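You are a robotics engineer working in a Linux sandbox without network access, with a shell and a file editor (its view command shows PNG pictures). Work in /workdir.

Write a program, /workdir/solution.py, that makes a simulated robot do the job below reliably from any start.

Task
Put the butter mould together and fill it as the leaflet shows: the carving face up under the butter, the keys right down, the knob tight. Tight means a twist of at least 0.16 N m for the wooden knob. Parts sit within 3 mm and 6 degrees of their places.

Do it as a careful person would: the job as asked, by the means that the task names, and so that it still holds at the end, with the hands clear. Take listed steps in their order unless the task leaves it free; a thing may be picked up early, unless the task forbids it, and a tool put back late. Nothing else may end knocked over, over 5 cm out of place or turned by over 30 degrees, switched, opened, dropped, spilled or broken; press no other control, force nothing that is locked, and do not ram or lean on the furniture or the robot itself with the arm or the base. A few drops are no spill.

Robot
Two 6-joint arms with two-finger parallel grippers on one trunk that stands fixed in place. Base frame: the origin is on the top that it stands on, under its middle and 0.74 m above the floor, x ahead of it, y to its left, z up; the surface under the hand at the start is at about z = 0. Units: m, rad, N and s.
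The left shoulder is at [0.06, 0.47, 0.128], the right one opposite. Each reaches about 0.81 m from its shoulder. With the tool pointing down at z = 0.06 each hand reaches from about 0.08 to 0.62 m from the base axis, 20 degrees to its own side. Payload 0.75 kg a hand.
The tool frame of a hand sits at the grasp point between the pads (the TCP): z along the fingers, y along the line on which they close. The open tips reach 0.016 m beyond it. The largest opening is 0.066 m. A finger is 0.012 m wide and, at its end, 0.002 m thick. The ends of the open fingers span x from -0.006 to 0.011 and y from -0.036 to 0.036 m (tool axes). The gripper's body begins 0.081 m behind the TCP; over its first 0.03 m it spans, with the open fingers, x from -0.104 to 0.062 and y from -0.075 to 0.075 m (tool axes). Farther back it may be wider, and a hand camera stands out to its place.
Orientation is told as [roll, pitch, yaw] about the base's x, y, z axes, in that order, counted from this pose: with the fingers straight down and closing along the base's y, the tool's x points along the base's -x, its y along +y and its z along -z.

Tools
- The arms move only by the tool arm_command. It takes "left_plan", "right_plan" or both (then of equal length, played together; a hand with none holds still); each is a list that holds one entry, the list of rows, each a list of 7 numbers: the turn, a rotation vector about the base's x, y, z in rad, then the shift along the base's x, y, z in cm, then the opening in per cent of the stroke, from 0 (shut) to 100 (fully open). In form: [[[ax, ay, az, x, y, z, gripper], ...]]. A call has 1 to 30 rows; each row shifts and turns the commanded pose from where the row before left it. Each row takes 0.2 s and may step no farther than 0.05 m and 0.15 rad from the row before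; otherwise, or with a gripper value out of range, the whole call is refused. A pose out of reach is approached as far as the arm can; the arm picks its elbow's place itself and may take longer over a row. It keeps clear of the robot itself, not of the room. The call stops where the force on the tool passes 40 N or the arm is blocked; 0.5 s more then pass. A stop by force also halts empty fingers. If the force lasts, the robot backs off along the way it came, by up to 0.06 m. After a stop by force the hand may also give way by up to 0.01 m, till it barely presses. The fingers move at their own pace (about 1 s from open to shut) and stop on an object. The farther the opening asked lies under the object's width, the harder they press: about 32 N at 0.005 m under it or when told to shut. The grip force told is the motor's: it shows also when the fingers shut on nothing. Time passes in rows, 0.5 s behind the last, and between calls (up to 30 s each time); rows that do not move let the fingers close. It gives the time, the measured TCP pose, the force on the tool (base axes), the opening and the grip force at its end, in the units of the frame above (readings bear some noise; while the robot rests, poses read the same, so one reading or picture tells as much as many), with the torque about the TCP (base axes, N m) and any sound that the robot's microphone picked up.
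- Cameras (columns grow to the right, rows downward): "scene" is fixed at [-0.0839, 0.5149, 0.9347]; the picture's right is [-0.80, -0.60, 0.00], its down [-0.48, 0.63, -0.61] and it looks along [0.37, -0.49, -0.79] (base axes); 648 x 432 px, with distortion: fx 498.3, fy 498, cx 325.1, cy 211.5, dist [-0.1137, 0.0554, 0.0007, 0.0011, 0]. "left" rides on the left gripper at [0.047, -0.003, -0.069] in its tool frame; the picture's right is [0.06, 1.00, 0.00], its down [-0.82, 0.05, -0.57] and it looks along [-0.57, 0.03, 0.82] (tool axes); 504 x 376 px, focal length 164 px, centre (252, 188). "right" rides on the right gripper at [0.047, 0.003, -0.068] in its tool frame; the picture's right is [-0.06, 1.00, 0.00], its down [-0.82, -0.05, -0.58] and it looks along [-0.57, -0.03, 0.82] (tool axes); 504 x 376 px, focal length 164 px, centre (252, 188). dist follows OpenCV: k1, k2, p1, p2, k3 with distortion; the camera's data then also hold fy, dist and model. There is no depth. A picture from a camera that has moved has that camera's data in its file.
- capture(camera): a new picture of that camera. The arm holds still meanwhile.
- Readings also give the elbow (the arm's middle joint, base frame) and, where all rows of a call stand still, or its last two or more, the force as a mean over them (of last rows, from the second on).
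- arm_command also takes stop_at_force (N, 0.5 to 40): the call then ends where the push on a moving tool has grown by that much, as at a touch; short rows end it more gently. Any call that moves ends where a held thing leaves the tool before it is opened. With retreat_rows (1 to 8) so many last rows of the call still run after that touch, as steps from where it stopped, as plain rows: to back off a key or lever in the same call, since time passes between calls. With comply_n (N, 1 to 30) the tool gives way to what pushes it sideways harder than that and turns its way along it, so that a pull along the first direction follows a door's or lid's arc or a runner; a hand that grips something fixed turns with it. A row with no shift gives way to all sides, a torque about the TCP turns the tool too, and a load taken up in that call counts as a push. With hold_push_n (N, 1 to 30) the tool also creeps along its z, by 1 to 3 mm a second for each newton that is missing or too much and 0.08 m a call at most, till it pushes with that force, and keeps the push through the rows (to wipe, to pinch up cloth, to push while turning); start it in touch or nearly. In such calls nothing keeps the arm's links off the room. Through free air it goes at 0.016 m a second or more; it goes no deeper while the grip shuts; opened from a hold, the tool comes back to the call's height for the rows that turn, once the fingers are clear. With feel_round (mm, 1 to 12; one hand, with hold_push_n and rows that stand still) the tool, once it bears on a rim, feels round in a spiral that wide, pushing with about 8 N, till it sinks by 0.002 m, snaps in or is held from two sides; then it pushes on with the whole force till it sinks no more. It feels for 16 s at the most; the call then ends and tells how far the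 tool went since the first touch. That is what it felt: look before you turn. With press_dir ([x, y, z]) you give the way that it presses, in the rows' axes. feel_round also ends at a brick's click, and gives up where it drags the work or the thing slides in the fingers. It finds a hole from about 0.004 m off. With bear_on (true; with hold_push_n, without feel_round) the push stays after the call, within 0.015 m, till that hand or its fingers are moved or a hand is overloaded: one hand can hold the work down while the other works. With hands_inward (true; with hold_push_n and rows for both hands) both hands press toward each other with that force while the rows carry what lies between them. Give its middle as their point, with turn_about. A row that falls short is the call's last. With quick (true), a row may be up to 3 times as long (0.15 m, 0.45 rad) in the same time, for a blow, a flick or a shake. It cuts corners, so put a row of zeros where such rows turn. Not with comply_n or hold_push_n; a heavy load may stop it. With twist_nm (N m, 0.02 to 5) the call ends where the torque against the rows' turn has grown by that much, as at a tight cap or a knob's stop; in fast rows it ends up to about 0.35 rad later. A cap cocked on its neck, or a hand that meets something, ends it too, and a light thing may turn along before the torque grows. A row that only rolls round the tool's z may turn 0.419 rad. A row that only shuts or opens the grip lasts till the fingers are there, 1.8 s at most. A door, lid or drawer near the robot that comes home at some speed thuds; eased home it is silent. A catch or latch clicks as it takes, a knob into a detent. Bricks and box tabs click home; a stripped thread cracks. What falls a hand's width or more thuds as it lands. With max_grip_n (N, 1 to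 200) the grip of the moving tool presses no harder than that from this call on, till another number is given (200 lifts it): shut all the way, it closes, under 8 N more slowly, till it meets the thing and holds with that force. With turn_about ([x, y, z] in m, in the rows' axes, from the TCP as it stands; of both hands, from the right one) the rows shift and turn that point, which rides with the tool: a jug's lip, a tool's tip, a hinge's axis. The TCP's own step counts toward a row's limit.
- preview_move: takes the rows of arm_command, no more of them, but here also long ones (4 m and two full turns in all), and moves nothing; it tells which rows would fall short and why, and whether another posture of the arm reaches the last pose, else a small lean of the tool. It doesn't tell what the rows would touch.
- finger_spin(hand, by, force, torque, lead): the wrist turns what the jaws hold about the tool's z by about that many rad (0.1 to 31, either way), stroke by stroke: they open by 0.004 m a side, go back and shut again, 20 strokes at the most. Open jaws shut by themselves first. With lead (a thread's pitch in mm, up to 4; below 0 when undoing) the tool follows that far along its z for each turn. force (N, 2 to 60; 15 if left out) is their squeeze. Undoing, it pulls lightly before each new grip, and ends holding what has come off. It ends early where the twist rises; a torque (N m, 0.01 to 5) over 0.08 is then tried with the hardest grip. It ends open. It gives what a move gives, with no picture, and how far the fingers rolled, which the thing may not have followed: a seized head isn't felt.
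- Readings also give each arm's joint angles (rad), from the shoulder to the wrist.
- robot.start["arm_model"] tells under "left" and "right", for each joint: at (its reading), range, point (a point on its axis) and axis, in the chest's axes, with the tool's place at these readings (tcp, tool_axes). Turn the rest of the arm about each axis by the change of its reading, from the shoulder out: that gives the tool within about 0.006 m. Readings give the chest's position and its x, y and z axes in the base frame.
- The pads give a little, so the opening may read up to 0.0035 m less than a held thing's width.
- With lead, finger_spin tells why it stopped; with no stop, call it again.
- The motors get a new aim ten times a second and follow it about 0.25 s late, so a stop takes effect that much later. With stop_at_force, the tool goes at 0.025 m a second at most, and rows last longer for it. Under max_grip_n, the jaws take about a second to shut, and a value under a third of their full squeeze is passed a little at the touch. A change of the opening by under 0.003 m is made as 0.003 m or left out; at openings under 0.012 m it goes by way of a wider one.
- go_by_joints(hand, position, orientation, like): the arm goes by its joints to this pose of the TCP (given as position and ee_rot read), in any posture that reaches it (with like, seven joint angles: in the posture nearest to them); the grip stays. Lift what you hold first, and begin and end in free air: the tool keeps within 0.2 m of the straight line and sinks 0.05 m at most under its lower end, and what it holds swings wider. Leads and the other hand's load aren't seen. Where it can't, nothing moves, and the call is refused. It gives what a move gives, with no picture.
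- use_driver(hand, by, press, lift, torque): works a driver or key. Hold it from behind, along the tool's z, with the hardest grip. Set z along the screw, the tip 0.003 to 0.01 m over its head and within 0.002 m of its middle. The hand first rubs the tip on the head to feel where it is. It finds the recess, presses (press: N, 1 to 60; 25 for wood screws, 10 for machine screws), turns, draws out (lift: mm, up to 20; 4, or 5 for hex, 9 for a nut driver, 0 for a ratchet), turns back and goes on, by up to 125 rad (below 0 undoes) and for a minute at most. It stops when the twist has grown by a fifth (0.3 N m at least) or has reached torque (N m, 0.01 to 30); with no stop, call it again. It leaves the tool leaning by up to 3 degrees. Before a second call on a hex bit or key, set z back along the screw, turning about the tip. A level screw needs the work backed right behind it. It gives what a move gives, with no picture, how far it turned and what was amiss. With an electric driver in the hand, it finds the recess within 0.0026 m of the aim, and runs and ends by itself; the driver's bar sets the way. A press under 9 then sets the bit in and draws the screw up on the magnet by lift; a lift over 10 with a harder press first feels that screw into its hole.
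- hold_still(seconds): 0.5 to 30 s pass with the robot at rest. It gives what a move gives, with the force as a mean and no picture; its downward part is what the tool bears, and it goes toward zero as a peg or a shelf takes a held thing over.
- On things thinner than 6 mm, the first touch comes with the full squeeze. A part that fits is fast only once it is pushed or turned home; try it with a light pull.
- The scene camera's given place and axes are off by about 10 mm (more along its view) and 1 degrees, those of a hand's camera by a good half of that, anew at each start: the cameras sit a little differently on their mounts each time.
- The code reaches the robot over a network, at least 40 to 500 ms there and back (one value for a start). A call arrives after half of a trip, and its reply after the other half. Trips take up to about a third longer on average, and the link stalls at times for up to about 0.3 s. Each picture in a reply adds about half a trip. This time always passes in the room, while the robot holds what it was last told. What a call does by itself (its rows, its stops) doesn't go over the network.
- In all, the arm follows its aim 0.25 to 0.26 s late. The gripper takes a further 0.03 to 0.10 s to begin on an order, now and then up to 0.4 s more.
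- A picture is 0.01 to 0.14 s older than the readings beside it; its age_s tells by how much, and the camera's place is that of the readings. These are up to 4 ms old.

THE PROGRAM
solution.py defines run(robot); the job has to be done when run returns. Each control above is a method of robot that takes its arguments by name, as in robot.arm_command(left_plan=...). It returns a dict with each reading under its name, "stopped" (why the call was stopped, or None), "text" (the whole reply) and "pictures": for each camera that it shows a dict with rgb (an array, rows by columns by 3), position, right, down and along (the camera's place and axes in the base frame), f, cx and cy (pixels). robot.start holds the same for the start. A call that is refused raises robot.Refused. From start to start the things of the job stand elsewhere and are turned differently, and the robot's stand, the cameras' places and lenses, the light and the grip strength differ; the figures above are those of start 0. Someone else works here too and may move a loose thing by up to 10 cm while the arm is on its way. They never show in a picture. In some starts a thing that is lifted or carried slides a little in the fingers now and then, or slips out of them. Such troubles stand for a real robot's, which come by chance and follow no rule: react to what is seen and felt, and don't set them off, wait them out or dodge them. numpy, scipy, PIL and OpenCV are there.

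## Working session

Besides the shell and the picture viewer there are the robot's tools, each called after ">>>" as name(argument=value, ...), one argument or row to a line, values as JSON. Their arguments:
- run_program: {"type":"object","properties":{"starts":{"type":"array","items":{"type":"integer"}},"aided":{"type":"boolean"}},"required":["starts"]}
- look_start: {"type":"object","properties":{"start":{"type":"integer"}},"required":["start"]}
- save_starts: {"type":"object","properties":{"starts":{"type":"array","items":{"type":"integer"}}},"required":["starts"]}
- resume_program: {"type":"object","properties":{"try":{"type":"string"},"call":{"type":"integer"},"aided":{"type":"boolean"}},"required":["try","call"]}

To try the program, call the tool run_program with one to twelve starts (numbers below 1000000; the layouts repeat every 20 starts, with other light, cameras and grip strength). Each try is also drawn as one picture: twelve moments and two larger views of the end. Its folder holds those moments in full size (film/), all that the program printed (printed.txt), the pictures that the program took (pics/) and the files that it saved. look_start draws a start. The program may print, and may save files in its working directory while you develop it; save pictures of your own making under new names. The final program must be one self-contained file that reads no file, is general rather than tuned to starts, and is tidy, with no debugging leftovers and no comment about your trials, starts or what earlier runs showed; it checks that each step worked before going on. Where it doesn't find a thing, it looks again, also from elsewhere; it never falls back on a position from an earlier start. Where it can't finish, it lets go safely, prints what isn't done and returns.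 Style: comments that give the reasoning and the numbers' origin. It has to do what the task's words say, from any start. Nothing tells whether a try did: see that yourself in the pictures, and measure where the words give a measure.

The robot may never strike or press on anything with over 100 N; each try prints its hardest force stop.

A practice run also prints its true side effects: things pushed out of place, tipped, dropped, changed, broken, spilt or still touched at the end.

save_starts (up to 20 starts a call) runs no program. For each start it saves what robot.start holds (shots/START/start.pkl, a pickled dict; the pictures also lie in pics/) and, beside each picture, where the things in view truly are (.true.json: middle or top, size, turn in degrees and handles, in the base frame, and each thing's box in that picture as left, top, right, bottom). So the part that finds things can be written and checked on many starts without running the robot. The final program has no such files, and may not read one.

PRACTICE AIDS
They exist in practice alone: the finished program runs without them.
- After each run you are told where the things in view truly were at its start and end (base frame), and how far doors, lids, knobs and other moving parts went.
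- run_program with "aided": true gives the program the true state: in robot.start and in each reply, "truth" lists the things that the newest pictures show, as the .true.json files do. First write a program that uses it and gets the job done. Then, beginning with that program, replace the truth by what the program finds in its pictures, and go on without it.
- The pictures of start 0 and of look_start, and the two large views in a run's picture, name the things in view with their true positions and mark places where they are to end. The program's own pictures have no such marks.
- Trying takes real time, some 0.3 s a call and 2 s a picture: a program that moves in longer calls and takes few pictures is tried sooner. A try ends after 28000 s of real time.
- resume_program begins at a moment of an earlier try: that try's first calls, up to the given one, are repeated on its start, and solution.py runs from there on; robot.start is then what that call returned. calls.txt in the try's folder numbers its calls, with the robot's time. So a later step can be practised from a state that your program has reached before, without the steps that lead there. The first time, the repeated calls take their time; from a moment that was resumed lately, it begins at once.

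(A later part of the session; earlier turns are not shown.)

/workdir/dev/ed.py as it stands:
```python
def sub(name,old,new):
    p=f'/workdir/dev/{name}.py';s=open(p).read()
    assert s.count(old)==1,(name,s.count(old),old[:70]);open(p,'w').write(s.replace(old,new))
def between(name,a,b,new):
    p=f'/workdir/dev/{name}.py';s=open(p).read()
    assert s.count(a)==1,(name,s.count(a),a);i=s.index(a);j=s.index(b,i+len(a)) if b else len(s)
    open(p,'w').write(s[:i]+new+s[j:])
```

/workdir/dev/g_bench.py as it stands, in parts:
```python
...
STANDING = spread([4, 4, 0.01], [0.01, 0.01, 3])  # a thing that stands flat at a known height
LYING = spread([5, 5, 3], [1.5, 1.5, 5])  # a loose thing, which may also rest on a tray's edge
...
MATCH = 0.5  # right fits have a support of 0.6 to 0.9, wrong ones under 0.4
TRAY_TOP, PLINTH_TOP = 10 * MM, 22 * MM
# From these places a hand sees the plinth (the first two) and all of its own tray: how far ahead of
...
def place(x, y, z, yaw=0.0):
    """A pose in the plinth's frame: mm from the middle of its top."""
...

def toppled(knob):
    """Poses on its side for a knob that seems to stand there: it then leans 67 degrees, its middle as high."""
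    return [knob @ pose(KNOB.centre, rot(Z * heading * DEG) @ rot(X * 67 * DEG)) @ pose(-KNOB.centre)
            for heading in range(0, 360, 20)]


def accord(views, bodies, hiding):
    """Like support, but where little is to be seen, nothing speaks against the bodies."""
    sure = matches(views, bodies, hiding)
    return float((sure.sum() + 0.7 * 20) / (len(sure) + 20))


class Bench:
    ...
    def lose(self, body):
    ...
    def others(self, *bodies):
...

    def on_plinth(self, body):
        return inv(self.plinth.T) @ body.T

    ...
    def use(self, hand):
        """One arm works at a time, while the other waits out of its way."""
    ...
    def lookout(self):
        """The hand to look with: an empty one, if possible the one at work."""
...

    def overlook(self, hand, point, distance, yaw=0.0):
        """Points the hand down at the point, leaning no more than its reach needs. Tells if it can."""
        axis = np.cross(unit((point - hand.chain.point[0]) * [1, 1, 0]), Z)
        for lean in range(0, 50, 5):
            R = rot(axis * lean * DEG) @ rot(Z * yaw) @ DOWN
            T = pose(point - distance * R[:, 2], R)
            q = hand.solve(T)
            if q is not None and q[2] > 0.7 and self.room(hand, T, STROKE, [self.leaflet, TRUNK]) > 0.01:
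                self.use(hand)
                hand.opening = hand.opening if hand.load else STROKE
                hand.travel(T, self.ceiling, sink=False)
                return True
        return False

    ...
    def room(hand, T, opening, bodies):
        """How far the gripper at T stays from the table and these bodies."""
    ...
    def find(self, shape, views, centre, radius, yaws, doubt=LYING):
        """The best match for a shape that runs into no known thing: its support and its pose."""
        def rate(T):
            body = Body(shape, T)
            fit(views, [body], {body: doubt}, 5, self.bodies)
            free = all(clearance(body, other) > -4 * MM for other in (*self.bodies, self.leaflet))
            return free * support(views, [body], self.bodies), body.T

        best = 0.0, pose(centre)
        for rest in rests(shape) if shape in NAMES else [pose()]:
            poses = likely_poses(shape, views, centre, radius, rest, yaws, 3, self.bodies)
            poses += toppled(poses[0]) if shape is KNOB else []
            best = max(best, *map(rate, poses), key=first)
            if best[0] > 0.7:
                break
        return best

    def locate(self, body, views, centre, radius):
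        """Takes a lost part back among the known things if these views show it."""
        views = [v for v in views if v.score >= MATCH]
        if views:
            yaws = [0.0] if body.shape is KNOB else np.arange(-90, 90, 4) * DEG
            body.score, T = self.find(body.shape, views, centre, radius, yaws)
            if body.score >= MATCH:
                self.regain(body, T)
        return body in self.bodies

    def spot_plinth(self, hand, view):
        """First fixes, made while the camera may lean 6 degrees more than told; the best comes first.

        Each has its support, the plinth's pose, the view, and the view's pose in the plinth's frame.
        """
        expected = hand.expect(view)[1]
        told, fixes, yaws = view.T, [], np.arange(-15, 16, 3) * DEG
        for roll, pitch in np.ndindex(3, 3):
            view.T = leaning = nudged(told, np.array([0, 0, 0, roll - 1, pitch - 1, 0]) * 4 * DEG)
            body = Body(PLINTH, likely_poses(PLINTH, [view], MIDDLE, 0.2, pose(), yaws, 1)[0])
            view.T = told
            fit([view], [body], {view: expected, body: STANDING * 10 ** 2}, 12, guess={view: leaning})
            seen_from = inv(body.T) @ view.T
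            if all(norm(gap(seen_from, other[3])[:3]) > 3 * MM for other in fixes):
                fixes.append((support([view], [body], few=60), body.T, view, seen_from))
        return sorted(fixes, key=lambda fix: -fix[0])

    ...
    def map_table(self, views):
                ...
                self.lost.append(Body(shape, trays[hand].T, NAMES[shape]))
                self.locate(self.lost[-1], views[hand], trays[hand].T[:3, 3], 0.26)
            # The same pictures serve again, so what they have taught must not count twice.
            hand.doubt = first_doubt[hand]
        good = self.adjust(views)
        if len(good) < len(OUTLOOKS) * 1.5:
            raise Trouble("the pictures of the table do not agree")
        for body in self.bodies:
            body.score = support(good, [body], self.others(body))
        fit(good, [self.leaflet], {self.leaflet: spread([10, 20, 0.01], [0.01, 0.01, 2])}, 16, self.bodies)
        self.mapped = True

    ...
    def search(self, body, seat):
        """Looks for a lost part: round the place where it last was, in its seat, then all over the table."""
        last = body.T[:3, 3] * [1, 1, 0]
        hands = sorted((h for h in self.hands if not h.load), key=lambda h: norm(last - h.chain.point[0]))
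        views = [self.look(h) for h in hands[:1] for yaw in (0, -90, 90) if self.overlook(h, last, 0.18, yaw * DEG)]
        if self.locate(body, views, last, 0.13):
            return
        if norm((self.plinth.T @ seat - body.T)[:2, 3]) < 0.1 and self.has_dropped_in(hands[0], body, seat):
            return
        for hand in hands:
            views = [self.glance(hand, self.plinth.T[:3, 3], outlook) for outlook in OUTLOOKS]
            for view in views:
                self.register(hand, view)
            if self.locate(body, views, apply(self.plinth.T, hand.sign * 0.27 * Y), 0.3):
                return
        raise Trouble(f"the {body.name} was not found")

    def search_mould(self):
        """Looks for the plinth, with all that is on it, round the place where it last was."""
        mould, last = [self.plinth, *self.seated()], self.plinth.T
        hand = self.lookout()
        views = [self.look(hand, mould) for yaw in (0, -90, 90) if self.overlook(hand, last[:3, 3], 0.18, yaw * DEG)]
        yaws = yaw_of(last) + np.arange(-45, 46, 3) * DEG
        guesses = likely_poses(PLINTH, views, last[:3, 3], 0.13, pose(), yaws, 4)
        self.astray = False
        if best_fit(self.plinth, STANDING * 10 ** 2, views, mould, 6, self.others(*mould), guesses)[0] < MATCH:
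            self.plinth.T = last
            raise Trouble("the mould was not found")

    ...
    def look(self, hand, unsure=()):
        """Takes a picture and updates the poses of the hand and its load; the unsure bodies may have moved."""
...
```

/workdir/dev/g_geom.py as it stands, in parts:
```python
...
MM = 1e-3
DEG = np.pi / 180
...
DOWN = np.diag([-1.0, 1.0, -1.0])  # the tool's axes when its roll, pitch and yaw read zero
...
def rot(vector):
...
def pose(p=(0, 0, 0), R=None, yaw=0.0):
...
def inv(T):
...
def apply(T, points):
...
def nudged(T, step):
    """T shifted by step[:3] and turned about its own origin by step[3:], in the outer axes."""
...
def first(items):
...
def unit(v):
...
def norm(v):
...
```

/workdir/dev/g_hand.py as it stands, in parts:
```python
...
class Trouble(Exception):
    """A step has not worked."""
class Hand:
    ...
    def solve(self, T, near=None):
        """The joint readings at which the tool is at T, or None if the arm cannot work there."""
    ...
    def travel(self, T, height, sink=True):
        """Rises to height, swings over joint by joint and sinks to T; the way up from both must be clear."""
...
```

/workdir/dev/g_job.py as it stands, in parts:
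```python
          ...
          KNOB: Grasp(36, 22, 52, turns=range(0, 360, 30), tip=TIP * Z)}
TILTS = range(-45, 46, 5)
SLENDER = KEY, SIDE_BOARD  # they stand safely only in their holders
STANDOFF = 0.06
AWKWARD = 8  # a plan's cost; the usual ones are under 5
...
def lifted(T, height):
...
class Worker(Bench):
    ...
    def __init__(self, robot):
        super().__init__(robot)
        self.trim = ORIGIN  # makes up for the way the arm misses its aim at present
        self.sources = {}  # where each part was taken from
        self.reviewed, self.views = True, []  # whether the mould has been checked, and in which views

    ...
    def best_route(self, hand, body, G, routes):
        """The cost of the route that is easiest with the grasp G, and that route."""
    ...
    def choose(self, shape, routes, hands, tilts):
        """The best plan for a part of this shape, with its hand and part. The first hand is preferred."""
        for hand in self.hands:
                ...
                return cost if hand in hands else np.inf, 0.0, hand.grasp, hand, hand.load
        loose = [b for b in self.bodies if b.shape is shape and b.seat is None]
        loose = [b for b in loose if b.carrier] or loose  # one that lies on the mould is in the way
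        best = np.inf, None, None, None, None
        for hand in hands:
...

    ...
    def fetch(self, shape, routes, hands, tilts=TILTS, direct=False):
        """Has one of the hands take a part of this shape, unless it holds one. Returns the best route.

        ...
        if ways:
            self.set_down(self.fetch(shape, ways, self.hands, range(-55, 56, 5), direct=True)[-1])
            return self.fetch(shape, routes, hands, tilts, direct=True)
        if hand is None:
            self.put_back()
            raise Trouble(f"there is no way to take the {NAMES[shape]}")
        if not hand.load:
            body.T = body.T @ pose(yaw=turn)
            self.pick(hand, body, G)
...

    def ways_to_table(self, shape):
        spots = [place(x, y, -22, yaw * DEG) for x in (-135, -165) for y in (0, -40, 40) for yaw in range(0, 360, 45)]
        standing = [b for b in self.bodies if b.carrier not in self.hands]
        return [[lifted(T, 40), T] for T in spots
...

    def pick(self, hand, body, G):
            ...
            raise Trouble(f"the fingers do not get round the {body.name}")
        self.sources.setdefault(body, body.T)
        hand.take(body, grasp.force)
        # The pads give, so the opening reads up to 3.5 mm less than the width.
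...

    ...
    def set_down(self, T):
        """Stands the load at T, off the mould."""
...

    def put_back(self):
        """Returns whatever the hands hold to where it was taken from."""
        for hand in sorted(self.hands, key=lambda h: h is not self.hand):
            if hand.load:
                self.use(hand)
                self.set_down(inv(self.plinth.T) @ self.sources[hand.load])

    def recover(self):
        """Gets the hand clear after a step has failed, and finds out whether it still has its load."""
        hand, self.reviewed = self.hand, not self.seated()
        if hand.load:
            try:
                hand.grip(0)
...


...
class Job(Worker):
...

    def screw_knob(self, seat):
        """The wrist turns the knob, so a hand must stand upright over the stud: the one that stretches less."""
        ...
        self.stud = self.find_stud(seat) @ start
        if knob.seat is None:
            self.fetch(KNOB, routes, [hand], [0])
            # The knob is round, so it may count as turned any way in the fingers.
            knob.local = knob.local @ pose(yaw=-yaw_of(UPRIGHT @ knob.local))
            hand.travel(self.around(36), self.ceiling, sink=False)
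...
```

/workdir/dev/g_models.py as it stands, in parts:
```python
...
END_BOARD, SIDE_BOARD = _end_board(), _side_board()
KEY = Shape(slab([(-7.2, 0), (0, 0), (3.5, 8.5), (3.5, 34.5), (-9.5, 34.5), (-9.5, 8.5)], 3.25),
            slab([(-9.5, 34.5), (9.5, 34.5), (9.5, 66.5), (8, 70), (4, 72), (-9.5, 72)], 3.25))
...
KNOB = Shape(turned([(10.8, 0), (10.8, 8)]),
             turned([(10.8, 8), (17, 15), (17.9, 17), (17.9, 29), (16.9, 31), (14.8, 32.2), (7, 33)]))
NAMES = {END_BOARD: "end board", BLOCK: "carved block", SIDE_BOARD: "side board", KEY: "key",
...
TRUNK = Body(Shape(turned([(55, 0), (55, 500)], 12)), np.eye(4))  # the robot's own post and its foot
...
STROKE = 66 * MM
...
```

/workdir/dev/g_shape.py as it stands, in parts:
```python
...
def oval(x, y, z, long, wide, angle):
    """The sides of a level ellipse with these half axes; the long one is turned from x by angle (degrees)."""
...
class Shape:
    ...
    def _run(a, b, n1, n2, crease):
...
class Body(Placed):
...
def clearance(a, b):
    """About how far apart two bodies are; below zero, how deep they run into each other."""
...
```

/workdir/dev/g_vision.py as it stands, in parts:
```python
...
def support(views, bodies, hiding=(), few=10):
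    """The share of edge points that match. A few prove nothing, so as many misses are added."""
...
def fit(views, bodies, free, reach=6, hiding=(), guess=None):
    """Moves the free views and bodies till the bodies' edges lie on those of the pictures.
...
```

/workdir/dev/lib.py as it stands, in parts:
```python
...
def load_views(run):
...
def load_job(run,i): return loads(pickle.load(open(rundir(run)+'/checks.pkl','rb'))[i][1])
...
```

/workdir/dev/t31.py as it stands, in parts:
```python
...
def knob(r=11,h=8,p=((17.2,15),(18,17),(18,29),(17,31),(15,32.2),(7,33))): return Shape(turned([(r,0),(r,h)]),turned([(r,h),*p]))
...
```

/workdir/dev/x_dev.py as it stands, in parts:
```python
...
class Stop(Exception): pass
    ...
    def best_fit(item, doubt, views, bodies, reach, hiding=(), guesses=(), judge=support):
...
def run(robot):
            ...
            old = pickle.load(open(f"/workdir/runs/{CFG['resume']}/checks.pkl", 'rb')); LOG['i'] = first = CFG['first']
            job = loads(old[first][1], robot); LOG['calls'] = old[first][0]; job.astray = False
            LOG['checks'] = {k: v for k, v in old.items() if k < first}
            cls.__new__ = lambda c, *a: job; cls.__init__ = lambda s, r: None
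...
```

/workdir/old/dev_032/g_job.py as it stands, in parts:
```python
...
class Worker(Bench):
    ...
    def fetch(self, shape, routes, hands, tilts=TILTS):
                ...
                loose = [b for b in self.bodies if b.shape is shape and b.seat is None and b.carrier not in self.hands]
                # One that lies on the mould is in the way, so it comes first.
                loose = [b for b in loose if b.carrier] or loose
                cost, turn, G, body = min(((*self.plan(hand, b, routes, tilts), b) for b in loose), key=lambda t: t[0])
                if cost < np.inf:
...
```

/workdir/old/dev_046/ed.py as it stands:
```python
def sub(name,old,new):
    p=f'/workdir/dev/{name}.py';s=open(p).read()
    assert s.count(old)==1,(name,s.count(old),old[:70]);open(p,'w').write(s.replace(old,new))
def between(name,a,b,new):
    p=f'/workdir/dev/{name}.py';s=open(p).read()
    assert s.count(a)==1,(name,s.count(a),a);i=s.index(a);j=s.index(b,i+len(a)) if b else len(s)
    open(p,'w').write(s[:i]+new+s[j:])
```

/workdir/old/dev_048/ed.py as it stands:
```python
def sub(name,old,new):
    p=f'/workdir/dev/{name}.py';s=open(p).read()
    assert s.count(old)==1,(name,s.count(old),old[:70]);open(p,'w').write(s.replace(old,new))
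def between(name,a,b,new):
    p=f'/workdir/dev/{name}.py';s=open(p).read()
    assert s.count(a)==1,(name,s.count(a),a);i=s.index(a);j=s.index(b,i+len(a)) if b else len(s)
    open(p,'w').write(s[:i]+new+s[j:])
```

View /workdir/pics/a.png

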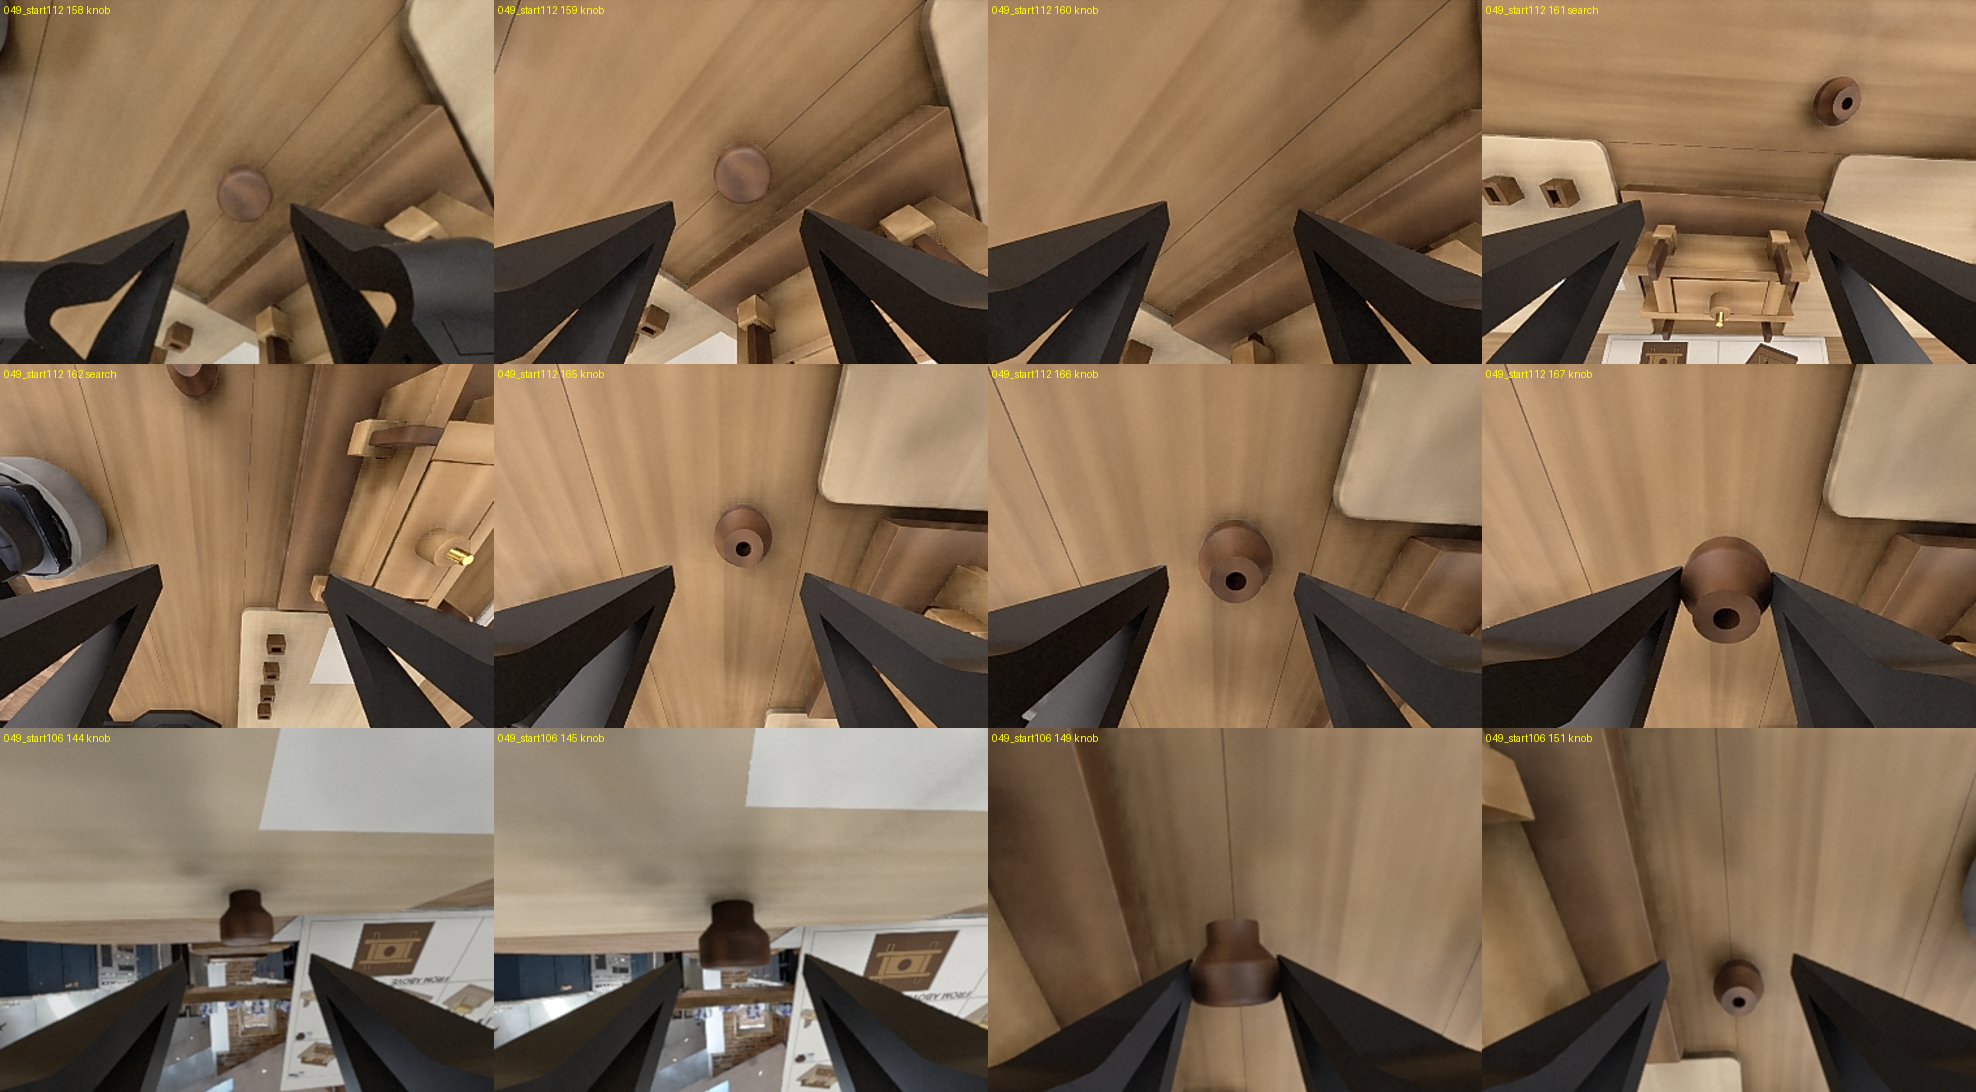

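```bash
cd /workdir && cat > dev/ev.py <<'EOF'
import glob,re
n=0
for f in sorted(glob.glob('/workdir/runs/0[3-9]*/log.txt')):
    L=open(f).read().split('\n');step='';whole='===== 0 ' in L[0] if L else False;n+=whole;seen=0
    for i,l in enumerate(L):
        m=re.search(r'===== \d+ (.*)',l)
        if m: step=m.group(1)
        if 'TROUBLE' in l and re.search('left the tool|slipped|not where it was',l) and seen<2:
            seen+=1
            key={'end board':'end','carved block':'carved','side board':'side','key':'walnut','butter':'butter','presser':'presser','knob':'wooden'}.get(step,'?')
            rng=range(i-3,i+14) if 'where' in l else range(i,i+14)
            T=[x for j in rng if j<len(L) and ' true ' in L[j] for x in re.findall(key+r' \[(.*?)\] (\S+) (\S+);',L[j])]
            t=T[-1] if T else None
            print(f.split('/')[-2].replace('_start','/'),step.split()[0],'MOVED' if 'where' in l else 'SLIP',t and ([round(float(x)*1000) for x in t[0].split(',')],t[2]),end='; ')
print(n)
EOF
python3 dev/ev.py
```

```text
030/7 butter SLIP ([354, -239, 29], '0'); Traceback (most recent call last):
  File "/workdir/dev/ev.py", line 12, in <module>
    T=[x for j in rng if j<len(L) and ' true ' in L[j] for x in re.findall(key+r' \[(.*?)\] (\S+) (\S+);',L[j])]
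                                                                ~~~~~~~~~~^^^^^^^^^^^^^^^^^^^^^^^^^^^^^^^^^^^^^
    return _compile(pattern, flags).findall(string)
           ~~~~~~~~^^^^^^^^^^^^^^^^
    p = _compiler.compile(pattern, flags)
    p = _parser.parse(p, flags)
    p = _parse_sub(source, state, flags & SRE_FLAG_VERBOSE, 0)
    itemsappend(_parse(source, state, verbose, nested + 1,
                ~~~~~~^^^^^^^^^^^^^^^^^^^^^^^^^^^^^^^^^^^^
                       not nested and not items))
                       ^^^^^^^^^^^^^^^^^^^^^^^^^
    raise source.error("nothing to repeat",
                       source.tell() - here + len(this))
re.PatternError: nothing to repeat at position 0
```

```bash
cd /workdir && sed -i "s/.get(step,'?')/.get(step,'zzz')/" dev/ev.py && python3 dev/ev.py
```

```text
030/7 butter SLIP ([354, -239, 29], '0'); 030/7 review SLIP None; 032/12 presser MOVED ([426, -367, 32], '0'); 032/12 presser SLIP None; 032/13 carved MOVED ([462, 373, 16], '0'); 032/19 butter MOVED ([307, -324, 29], '0'); 032/2 butter SLIP None; 032/5 butter SLIP None; 032/9 carved MOVED ([427, 297, 16], '0'); 032/9 carved SLIP ([336, -85, 28], '0'); 033/21 end SLIP None; 033/36 carved SLIP None; 036/22 presser MOVED ([369, -345, 32], '0'); 036/26 butter SLIP None; 036/26 knob MOVED ([487, -187, 27], '0'); 036/27 butter SLIP ([334, -84, 53], '0'); 036/28 knob MOVED ([151, 79, 16], '65'); 036/28 knob MOVED None; 036/30 review SLIP None; 036/30 review SLIP None; 037/25 knob SLIP ([112, -39, 16], '65'); 037/32 knob SLIP ([335, 24, 128], '0'); 037/34 carved SLIP ([457, 168, 16], '0'); 038/46 carved SLIP ([516, 385, 16], '0'); 038/54 butter MOVED ([338, -366, 29], '0'); Traceback (most recent call last):
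  File "/workdir/dev/ev.py", line 14, in <module>
    print(f.split('/')[-2].replace('_start','/'),step.split()[0],'MOVED' if 'where' in l else 'SLIP',t and ([round(float(x)*1000) for x in t[0].split(',')],t[2]),end='; ')
                                                 ~~~~~~~~~~~~^^^
IndexError: list index out of range
```

```bash
cd /workdir && sed -i "s/step.split()\[0\]/step[:6]/; s/0\[3-9\]\*/0[4-9]*/" dev/ev.py && python3 dev/ev.py; echo; cat runs/048*/printed.txt | grep -v "key\|knob\|reach" | sort | uniq -c; ls runs | grep "^03[6-9]\|^04" | cut -c1-3 | uniq -c | tr '\n' ' '
```

```text
041/47 knob MOVED ([349, -297, 27], '0'); 041/51 side b SLIP None; 041/61 knob MOVED ([191, 83, 17], '0'); 041/70 end bo SLIP ([304, 252, 45], '0'); 041/70 knob MOVED ([444, -356, 27], '0'); 044/57 carved SLIP ([434, 280, 16], '0'); 044/88 end bo SLIP ([301, 253, 45], '0'); 044/88 knob MOVED ([473, -189, 27], '0'); 044/93 butter SLIP ([343, -181, 29], '0'); 047/81 end bo SLIP ([334, -46, 49], '0'); 049/105 carved MOVED ([431, 355, 16], '0'); 049/105 key MOVED None; 049/106 knob MOVED ([194, 63, 17], '180'); 049/111 carved MOVED ([430, 370, 16], '0'); 049/112 knob MOVED ([154, 113, 17], '180'); 049/112 knob MOVED None; 049/113 presse MOVED ([428, -393, 32], '0'); 049/115 end bo SLIP None; 28

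      1 Trouble: the presser is not where it was.
      1 Trouble: the right arm was stopped in row 11 (right hand): the held thing left the tool; the commanded pose is now the measured one.
      1 Trouble: the right arm was stopped in row 13 (right hand): the held thing left the tool; the commanded pose is now the measured one.
      1 Trouble: the side board does not go in.
      1 Trouble: the side board does not slide home.
     12 036      12 037      12 038       4 039       3 040      10 041       1 042       1 043      10 044       1 045       1 046       1 047      10 048       8 049 
```

```bash
cd /workdir && grep -n "def oval" -A10 dev/g_*.py | cut -d- -f3-; grep -n "^class Shape" -A52 dev/g_shape.py | cut -d- -f2-; sed -n 1,34p dev/g_models.py
```

```text
dev/g_shape.py:35:def oval(x, y, z, long, wide, angle):
    """The sides of a level ellipse with these half axes; the long one is turned from x by angle (degrees)."""
    t = np.arange(17) * np.pi / 8
    c = apply(pose((x, y, z), yaw=angle * DEG), np.c_[long * np.cos(t), wide * np.sin(t), 0 * t])
    return list(zip(c, c[1:]))


class Solid:
    """A convex piece: the points x with normal . x + offset <= 0 for all its faces."""

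    def __init__(self, corners):
78:class Shape:
    """A rigid thing made of convex pieces (mm), with a point on each mm of its edges.

    marks are edges that lie in an upward face: the rim of a shallow slot, a carving, a sheet of paper.
    """

    def __init__(self, *pieces, marks=()):
        self.solids = [Solid(p * MM) for p in pieces]
        self.corners = np.vstack(pieces) * MM
        self.centre = (self.corners.min(0) + self.corners.max(0)) / 2
        self.radius = np.linalg.norm(self.corners - self.centre, axis=1).max()
        runs = [self._run(a * MM, b * MM, Z, Z, 1.0) for a, b in marks]
        for solid in self.solids:
            others = [s for s in self.solids if s is not solid]
            for a, b, n1, n2 in solid.edges():
                # Where faces meet at under 40 degrees, the edge shows only as an outline.
                run = self._run(a, b, n1, n2, float(n1 @ n2 < np.cos(40 * DEG)))
                # An edge is gone where another piece lies against one of its faces.
                free = np.ones(len(run), bool)
                for face, other_face in ((n1, n2), (n2, n1)):
                    probe = run[:, :3] + 0.05 * MM * (face - unit(other_face - face * (n1 @ n2)))
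                    for other in others:
                        free &= other.depth(probe) < 0
                runs.append(run[free])
        table = np.vstack(runs)
        self.points, self.steps, self.n1, self.n2 = (table[:, i:i + 3] for i in (0, 3, 6, 9))
        self.crease = table[:, 12] > 0
        self.probes = np.vstack([self.points[::3], [s.centre for s in self.solids]])  # for collision tests

    @staticmethod
    def _run(a, b, n1, n2, crease):
        count = max(1, round(norm(b - a) / MM))
        points = a + np.outer((np.arange(count) + 0.5) / count, b - a)
        return np.c_[points, np.tile(np.r_[(b - a) / count, n1, n2, crease], (count, 1))]

    def depth(self, points):
        return np.max([s.depth(points) for s in self.solids], axis=0)

    def hides(self, eye, points):
        hidden = np.zeros(len(points), bool)
        for solid in self.solids:
            hidden |= solid.hides(eye, points)
        return hidden


class Placed:
    """Something with a pose T in the base frame. If it rides on a carrier, it moves with that."""
    carrier = None

    @property
    def T(self):
        return self.carrier.T @ self.local if self.carrier else self.local



# ---------------------------------------------------------------- the kit
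# Sizes in mm, measured in close pictures. Each part's origin is the middle of its underside,
# and its axes are those that it has in the finished mould, whose length runs along y.

SLOT_Y = 59.0
PLINTH = Shape(box(90, 110, (0, 22)),
               marks=[e for s in (-1, 1) for e in rectangle(28.6, (s * SLOT_Y - 9.6, s * SLOT_Y + 9.6), 22)])


def _end_board():
    pieces = [box(28, 9, (0, 70))]
    for s in (-1, 1):
        z = (29, 50)
        pieces += [box((s * 28, s * 39), 9, z), box((s * 55, s * 64), 9, z),
                   box((s * 39, s * 55), (4, 9), z), box((s * 39, s * 55), (-9, -4), z)]
    return Shape(*pieces)


def _side_board():
    pieces = [box(6, 90, (0, 20)), box(6, 90, (43, 62)), box(6, 49.4, (20, 43))]
    return Shape(*pieces, *[box(6, (s * 68.6, s * 90), (20, 43)) for s in (-1, 1)])


END_BOARD, SIDE_BOARD = _end_board(), _side_board()
KEY = Shape(slab([(-7.2, 0), (0, 0), (3.5, 8.5), (3.5, 34.5), (-9.5, 34.5), (-9.5, 8.5)], 3.25),
            slab([(-9.5, 34.5), (9.5, 34.5), (9.5, 66.5), (8, 70), (4, 72), (-9.5, 72)], 3.25))
# The carving is a flower between two sprays of leaves; the block matches well only with that face up.
_PETALS = [oval(11.55 * np.cos(a * DEG), 11.55 * np.sin(a * DEG), 12, 7.5, 2.7, a) for a in range(0, 360, 45)]
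_LEAVES = [oval(s * 5.55, e * y, 12, 5.75, 2.1, s * e * 50)
           for s in (-1, 1) for e in (-1, 1) for y in (26.15, 33.2, 40.2)]
BLOCK = Shape(box(27.3, 49.4, (0, 12)), marks=[side for cut in _PETALS + _LEAVES for side in cut])
BUTTER = Shape(rounded(25.5, 48, 5.5, [(5.5, 0), (1.6, 1.6), (0, 5.5), (0, 32.5), (1.6, 36.4), (5.5, 38)]))
```

```bash
cd /workdir && export OMP_NUM_THREADS=1 OPENBLAS_NUM_THREADS=1 && cat > /tmp/e2.py <<'EOF'
exec(open('/workdir/dev/ed.py').read())
sub('g_shape',"marks are edges that lie in an upward face: the rim of a shallow slot, a carving, a sheet of paper.",
 "marks are edges that lie in a level face, at height 0 in the underside: a slot's rim, a carving, a paper.")
sub('g_shape',"runs = [self._run(a * MM, b * MM, Z, Z, 1.0) for a, b in marks]","runs = [self._run(a * MM, b * MM, *[Z if a[2] else -Z] * 2, 1.0) for a, b in marks]")
sub('g_models',"(14.8, 32.2), (7, 33)]))","(14.8, 32.2), (7, 33)]),\n             marks=oval(0, 0, 0, 4.1, 4.1, 0))")
between('g_bench','def toppled(knob):','def accord(','''def leaning(lean, heading=0):
    """The turn of a knob about its middle, which is about as high however it lies."""
    return pose(KNOB.centre, rot(Z * heading * DEG) @ rot(X * lean * DEG)) @ pose(-KNOB.centre)


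# A knob that has toppled rests on its head, or on its neck and shoulder, where it leans 67 degrees.
TOPPLED = [leaning(180), *(leaning(67, heading) for heading in range(0, 360, 20))]


''')
sub('g_bench',"poses += toppled(poses[0]) if shape is KNOB else []","poses += [poses[0] @ T for T in TOPPLED if shape is KNOB]")
sub('g_bench',"view.T = leaning = nudged(","view.T = tipped = nudged(")
sub('g_bench',"guess={view: leaning})","guess={view: tipped})")
EOF
python3 /tmp/e2.py; grep -n "def rectangle" -A4 dev/g_shape.py | head -6; cat > dev/kc.py <<'EOF'
exec(open('/workdir/dev/lib.py').read())
import glob
def hyp(V,tag):
    B=V[-1].bodies;t=[x for x in V[-1].e['truth'] or [] if x['name']=='wooden knob']
    if not t: return
    t=t[0];c=np.array(t['centre']);others=[b for b in B if b.shape is not KNOB]
    base=pose(c-KNOB.centre+[.002,-.002,0]);S=[]
    for T in [np.eye(4),*TOPPLED]:
        b=Body(KNOB,base@T);fit(V,[b],{b:LYING},5,others);S.append(support(V,[b],others))
    print(f"{tag} n{len(V)} tilt {t['tilt']:.0f} d{norm(V[0].T[:3,3]-c)*1000:.0f}: up {S[0]:.2f} head {S[1]:.2f} side {max(S[2:]):.2f}")
for r,sets in (('049_start112',[[151],[151,152],[158,159],[161,162,163],[165],[165,166]]),('049_start106',[[144],[152,153,154],[156,157]])):
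    V=load_views(r)
    for s in sets: hyp([V[i] for i in s],f'{r[-3:]} {s}')
for r in ('036_start28','037_start25'):
    V=load_views(r)
    for i,v in enumerate(V):
        t=[x for x in v.e['truth'] or [] if x['name']=='wooden knob']
        if t and t[0]['tilt']>30 and v.e['load'] is None and i+2<len(V) and 'search' in v.e['label'] and 'search' not in V[i-1].e['label']: hyp(V[i:i+3],f'{r} {i}');hyp(V[i+4:i+5],f'{r} {i+4}')
EOF
python3 dev/kc.py
```

```text
30:def rectangle(x, y, z):
31-    c = box(x, y, (z, z))[[0, 2, 6, 4]]
32-    return [(c[i], c[(i + 1) % 4]) for i in range(4)]
33-
34-
112 [151] n1 tilt 0 d169: up 0.47 head 0.58 side 0.63
112 [151, 152] n2 tilt 0 d169: up 0.44 head 0.57 side 0.73
112 [158, 159] n2 tilt 0 d150: up 0.65 head 0.43 side 0.60
112 [161, 162, 163] n3 tilt 180 d243: up 0.75 head 0.79 side 0.62
112 [165] n1 tilt 180 d137: up 0.55 head 0.76 side 0.57
112 [165, 166] n2 tilt 180 d137: up 0.46 head 0.79 side 0.55
106 [144] n1 tilt 0 d143: up 0.72 head 0.42 side 0.44
106 [152, 153, 154] n3 tilt 180 d224: up 0.77 head 0.81 side 0.60
106 [156, 157] n2 tilt 180 d131: up 0.40 head 0.74 side 0.53
036_start28 167 n3 tilt 65 d237: up 0.27 head 0.27 side 0.27
036_start28 171 n1 tilt 65 d147: up 0.26 head 0.30 side 0.35
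036_start28 172 n3 tilt 65 d230: up 0.25 head 0.30 side 0.33
036_start28 176 n1 tilt 65 d149: up 0.20 head 0.26 side 0.30
036_start28 184 n3 tilt 65 d210: up 0.32 head 0.27 side 0.38
036_start28 188 n1 tilt 65 d127: up 0.23 head 0.22 side 0.34
036_start28 189 n3 tilt 65 d204: up 0.27 head 0.24 side 0.30
036_start28 193 n1 tilt 65 d261: up 0.28 head 0.20 side 0.37
037_start25 160 n3 tilt 65 d294: up 0.54 head 0.44 side 0.73
037_start25 164 n1 tilt 65 d330: up 0.52 head 0.44 side 0.64
037_start25 188 n3 tilt 65 d243: up 0.54 head 0.47 side 0.76
037_start25 192 n1 tilt 65 d157: up 0.37 head 0.33 side 0.49
```

```bash
cd /workdir && export OMP_NUM_THREADS=1 OPENBLAS_NUM_THREADS=1 && sed -n 43,52p dev/g_models.py; grep -n "^def clearance" -A12 dev/g_shape.py | cut -d- -f2-; grep -n "^class Body" -A14 dev/g_shape.py | cut -d- -f2-; python3 - <<'EOF'
exec(open('/workdir/dev/lib.py').read())
j=load_job('049_start112',1)
for b in j.bodies:
    print(b.name,round(min(clearance(b,o) for o in j.others(b))/MM,1),end='; ')
EOF
```

```text
# One tray holds the side boards between rails; the other has holders for the keys and a sheet of paper.
RAILS = [(-100, 70), (-15, 70)]
HOLDERS = [(-112.3, y) for y in (125.1, 65.1, 5.1, -54.9)]
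_TRAY = rounded(165, 175, 10, [(0, 0), (0, 10)])
MOULD_TRAY = Shape(_TRAY, *[box((x + s * 6.5, x + s * 13), (y - 40, y + 40), (10, 22))
                            for x, y in RAILS for s in (-1, 1)])
BUTTER_TRAY = Shape(_TRAY, *[box((x - 15.2, x + 8.7), (y - 9.7, y + 9.7), (10, 32)) for x, y in HOLDERS],
                    marks=rectangle((-40, 45.7), (24.4, 150.5), 10))
LEAFLET = Shape(slab([(0, 0), (124, 265), (193, 0)], 210))
TRUNK = Body(Shape(turned([(55, 0), (55, 500)], 12)), np.eye(4))  # the robot's own post and its foot
160:def clearance(a, b):
    """About how far apart two bodies are; below zero, how deep they run into each other."""
    apart = norm(apply(a.T, a.shape.centre) - apply(b.T, b.shape.centre)) - a.shape.radius - b.shape.radius
    if apart > 0.03:
        return apart
    return -max(p.depth(apply(q.T, q.shape.probes)).max() for p, q in ((a, b), (b, a)))
139:class Body(Placed):
    def __init__(self, shape, T, name=""):
        self.shape, self.T, self.name = shape, T, name
        self.seat = None  # its place in the plinth's frame, once it has been put there
        self.score = 0.0  # its support in the newest picture
        self.grounded = False  # whether a hand keeps it pressed onto the plinth
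        self.fresh = False  # whether a hand has lifted it since it was last seen
        self.failures = 0  # how many steps have failed while a hand held it

    @property
    def corners(self):
        return apply(self.T, self.shape.corners)

    def hides(self, eye, points):
        back = inv(self.T)
plinth 10.3; tray 0.0; tray -7.7; side board 0.0; side board 0.0; key -7.7; key -7.7; key -7.7; key -7.7; end board 0.2; end board 0.4; carved block 0.2; butter -1.5; presser -0.2; knob -1.2; 
```

```bash
cd /workdir && export OMP_NUM_THREADS=1 OPENBLAS_NUM_THREADS=1 && cat > /tmp/e3.py <<'EOF'
exec(open('/workdir/dev/ed.py').read())
sub('g_shape',"        self.score = 0.0  # its support","        self.source = None  # where it stood before it was first taken\n        self.score = 0.0  # its support")
sub('g_job',"SLENDER = KEY, SIDE_BOARD  # they stand safely only in their holders\n","")
sub('g_bench',"TRAY_TOP, PLINTH_TOP =","SLENDER = KEY, SIDE_BOARD  # they stand safely only in their holders\nTRAY_TOP, PLINTH_TOP =")
sub('g_job',"        self.sources = {}  # where each part was taken from\n","")
sub('g_job',"        self.sources.setdefault(body, body.T)\n","        body.source = body.T if body.source is None else body.source\n")
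sub('g_bench',"""            body.score = support(good, [body], self.others(body))
        fit(good""","""            body.score = support(good, [body], self.others(body))
            body.source = body.T if body.shape in SLENDER else None
        fit(good""")
sub('g_bench',"""            body.score, T = self.find(body.shape, views, centre, radius, yaws)
""","""            body.score, T = self.find(body.shape, views, centre, radius, yaws)
            if body.shape in SLENDER:  # it may be in its holder, which does not count as a free place
                probe = Body(body.shape, body.source)
                score = best_fit(probe, STANDING, views, [probe], 4, self.bodies)[0]
                body.score, T = max((body.score, T), (score, probe.T), key=first)
""")
between('g_job','    def put_back(self):','    def recover(self):','''    def put_back(self):
        """Returns whatever the hands hold to where it was taken from, or else to the free table."""
        for hand in sorted(self.hands, key=lambda h: h is not self.hand):
            if body := hand.load:
                self.use(hand)
                source = inv(self.plinth.T) @ body.source
                cost, route = self.best_route(hand, body, hand.grasp, [[lifted(source, 40), source]])
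                if cost == np.inf and body.shape not in SLENDER:
                    route = self.best_route(hand, body, hand.grasp, [route, *self.ways_to_table(body.shape)])[1]
                self.set_down(route[-1])

''')
sub('g_job',"""            self.put_back()
            raise Trouble(f"there is no way""","""            self.put_back()
            for body in self.loose(shape):  # it may not be where it seemed to be
                self.lose(body)
            raise Trouble(f"there is no way""")
sub('g_job',"""        loose = [b for b in self.bodies if b.shape is shape and b.seat is None]
        loose = [b for b in loose if b.carrier] or loose  # one that lies on the mould is in the way
""","""        # One that lies on the mould is in the way, so it comes first.
        loose = [b for b in self.loose(shape) if b.carrier] or self.loose(shape)
""")
sub('g_bench',"""    def on_plinth(self, body):""","""    def loose(self, shape):
        return [b for b in self.bodies if b.seat is None and b.shape is shape]

    def on_plinth(self, body):""")
between('g_job','    def ways_to_table(self, shape):','        standing = [b','''    def ways_to_table(self, shape, rest=np.eye(4)):
        spots = [place(x, y, -22, yaw * DEG) @ rest
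                 for x in (-135, -165) for y in (0, -40, 40) for yaw in range(0, 360, 45)]
''')
sub('g_job',"self.hands, range(-55, 56, 5), direct=True)[-1])","self.hands, STEEP, direct=True)[-1])")
sub('g_job',"TILTS = range(-45, 46, 5)\n","TILTS, STEEP = range(-45, 46, 5), range(-55, 56, 5)  # of the tool against the part's z\n")
between('g_bench','    def overlook(self','    @staticmethod\n    def room','''    def overlook(self, hand, point, distance, yaw=0.0, sink=False):
        """Points the hand down at the point, leaning no more than its reach needs. Tells if it can.

        Unless told to sink, it stays as high as things swing.
        """
        axis = np.cross(unit((point - hand.chain.point[0]) * [1, 1, 0]), Z)
        obstacles = [self.leaflet, TRUNK, *self.bodies * sink]
        for lean in range(0, 50, 5):
            R = rot(axis * lean * DEG) @ rot(Z * yaw) @ DOWN
            T = pose(point - distance * R[:, 2], R)
            q = hand.solve(T)
            if q is not None and q[2] > 0.7 and self.room(hand, T, STROKE, obstacles) > 0.01:
                self.use(hand)
                hand.opening = hand.opening if hand.load else STROKE
                hand.travel(T, self.ceiling, sink)
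                return True
        return False

    def look_round(self, hand, point, distance, unsure=(), sink=False):
        """Views of the point from three sides."""
        return [self.look(hand, unsure) for yaw in (0, -90, 90) if self.overlook(hand, point, distance, yaw * DEG, sink)]

    def empty_hands(self, point):
        """The hands that hold nothing, the one nearer to the point first."""
        return sorted((h for h in self.hands if not h.load), key=lambda h: norm(point - h.chain.point[0]))

''')
between('g_bench','        hands = sorted((h for h in self.hands if not h.load), key=lambda h: norm(last','            return\n','''        hands = self.empty_hands(last)
        if self.locate(body, self.look_round(hands[0], last, 0.18), last, 0.13):
''')
sub('g_bench',"""        hand = self.lookout()
        views = [self.look(hand, mould) for yaw in (0, -90, 90) if self.overlook(hand, last[:3, 3], 0.18, yaw * DEG)]
""","""        views = self.look_round(self.lookout(), last[:3, 3], 0.18, mould)
""")
sub('g_job',"""    def screw_knob(self, seat):""",'''    def stand_up(self, knob):
        """Stands the knob up if it has toppled. From afar it looks much the same however it lies.

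        Near the table the tool can tilt only about 50 degrees either way, so a knob that lies on its head
        is first laid on its side.
        """
        for _ in range(4):
            middle = apply(knob.T, KNOB.centre)
            views = self.look_round(self.empty_hands(middle)[0], middle, 0.07, [knob], sink=True)
            self.lose(knob)
            if not self.locate(knob, views, middle, 0.03):
                raise Trouble("the knob is not where it was")
            lean = np.arccos(knob.T[2, 2]) / DEG
            if lean < 30:
                return
            rest, tilts = (pose(1.5 * MM * Z) @ leaning(78), range(-134, -121, 2)) if lean > 135 else (pose(), STEEP)
            self.set_down(self.fetch(KNOB, self.ways_to_table(KNOB, rest), self.hands, tilts, direct=True)[-1])
        raise Trouble("the knob does not stay upright")

    def screw_knob(self, seat):''')
sub('g_job',"""        if knob.seat is None:
            self.fetch(KNOB, routes, [hand], [0])""","""        if knob.seat is None:
            if not self.left.load and not self.right.load:
                self.stand_up(knob)
            self.fetch(KNOB, routes, [hand], [0])""")
# dev shim: older checkpoints
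sub('x_dev',"job.astray = False","job.astray = False\n            for b in job.bodies + job.lost: b.source = getattr(b, 'source', getattr(job, 'sources', {}).get(b, b.T if b.shape in SLENDER else None))")
EOF
python3 /tmp/e3.py; cat > dev/kf.py <<'EOF'
exec(open('/workdir/dev/lib.py').read())
import time
j=load_job('049_start112',15);knob=next(b for b in j.bodies if b.shape is KNOB)
print(min(apply(pose(1.5*MM*Z)@leaning(78),KNOB.corners)[:,2])/MM, min(apply(leaning(67),KNOB.corners)[:,2])/MM)
for p in [(-181,95,-22),(-135,0,-22),(137,-275,-12),(109,16,-22),(-110,-20,-22),(60,-200,-12),(-121,-38,-22),(140,-200,-12),(-200,-60,-22),(55,0,0),(100,200,-12)]:
  for lean,rest,tilts in ((180,pose(1.5*MM*Z)@leaning(78),range(-134,-121,2)),(67,pose(),STEEP)):
    out=[]
    for heading in ([0] if lean==180 else (0,90,180,270)):
      knob.T=j.plinth.T@place(*p)@leaning(lean,heading);t=time.time()
      ways=j.ways_to_table(KNOB,rest);c,turn,G,hand,b=j.choose(KNOB,ways,j.hands,tilts)
      out.append(f"{c:.1f} {hand and hand.side[0]} {G is not None and round(np.arccos(-G[2,2])/DEG)} {time.time()-t:.0f}s")
    print(p,lean,out)
EOF
python3 dev/kf.py
```

```text
0.5951137922737617 0.1114839626406277
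(-181, 95, -22) 180 ['20.0 l 126 8s']
(-181, 95, -22) 67 ['0.4 l 20 2s', '2.2 l 45 13s', '0.4 l 15 5s', '3.8 l 45 14s']
(-135, 0, -22) 180 ['20.0 r 126 8s']
(-135, 0, -22) 67 ['4.5 l 50 5s', 'inf None False 16s', '4.0 l 35 12s', '3.8 l 45 8s']
(137, -275, -12) 180 ['19.9 r 126 5s']
(137, -275, -12) 67 ['0.2 r 15 7s', '2.2 r 45 8s', '0.7 r 25 9s', '0.2 r 15 7s']
(109, 16, -22) 180 ['inf None False 6s']
(109, 16, -22) 67 ['3.0 r 30 17s', '7.4 l 50 7s', '4.7 l 45 15s', 'inf None False 30s']
(-110, -20, -22) 180 ['inf None False 7s']
(-110, -20, -22) 67 ['4.2 l 50 5s', 'inf None False 17s', '3.5 l 40 14s', '2.2 l 45 7s']
(60, -200, -12) 180 ['19.9 r 126 6s']
(60, -200, -12) 67 ['0.2 r 15 7s', '1.4 r 35 7s', '3.4 r 55 18s', '0.7 r 25 13s']
(-121, -38, -22) 180 ['20.0 l 126 9s']
(-121, -38, -22) 67 ['5.6 l 55 4s', 'inf None False 18s', '4.2 r 45 21s', '3.2 l 45 9s']
(140, -200, -12) 180 ['19.9 r 126 5s']
(140, -200, -12) 67 ['0.2 r 15 7s', '8.2 r 50 10s', '3.4 r 55 16s', '0.2 r 15 9s']
(-200, -60, -22) 180 ['20.0 r 126 7s']
(-200, -60, -22) 67 ['0.2 r 15 9s', '1.8 l 40 8s', '2.2 l 30 9s', 'inf None False 9s']
(55, 0, 0) 180 ['inf None False 6s']
(55, 0, 0) 67 ['inf None False 18s', '3.8 l 45 7s', 'inf None False 17s', 'inf None False 31s']
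(100, 200, -12) 180 ['19.9 l 126 5s']
(100, 200, -12) 67 ['2.2 l 45 6s', '1.8 l 40 5s', '0.2 l 15 4s', '0.2 l 15 5s']
```

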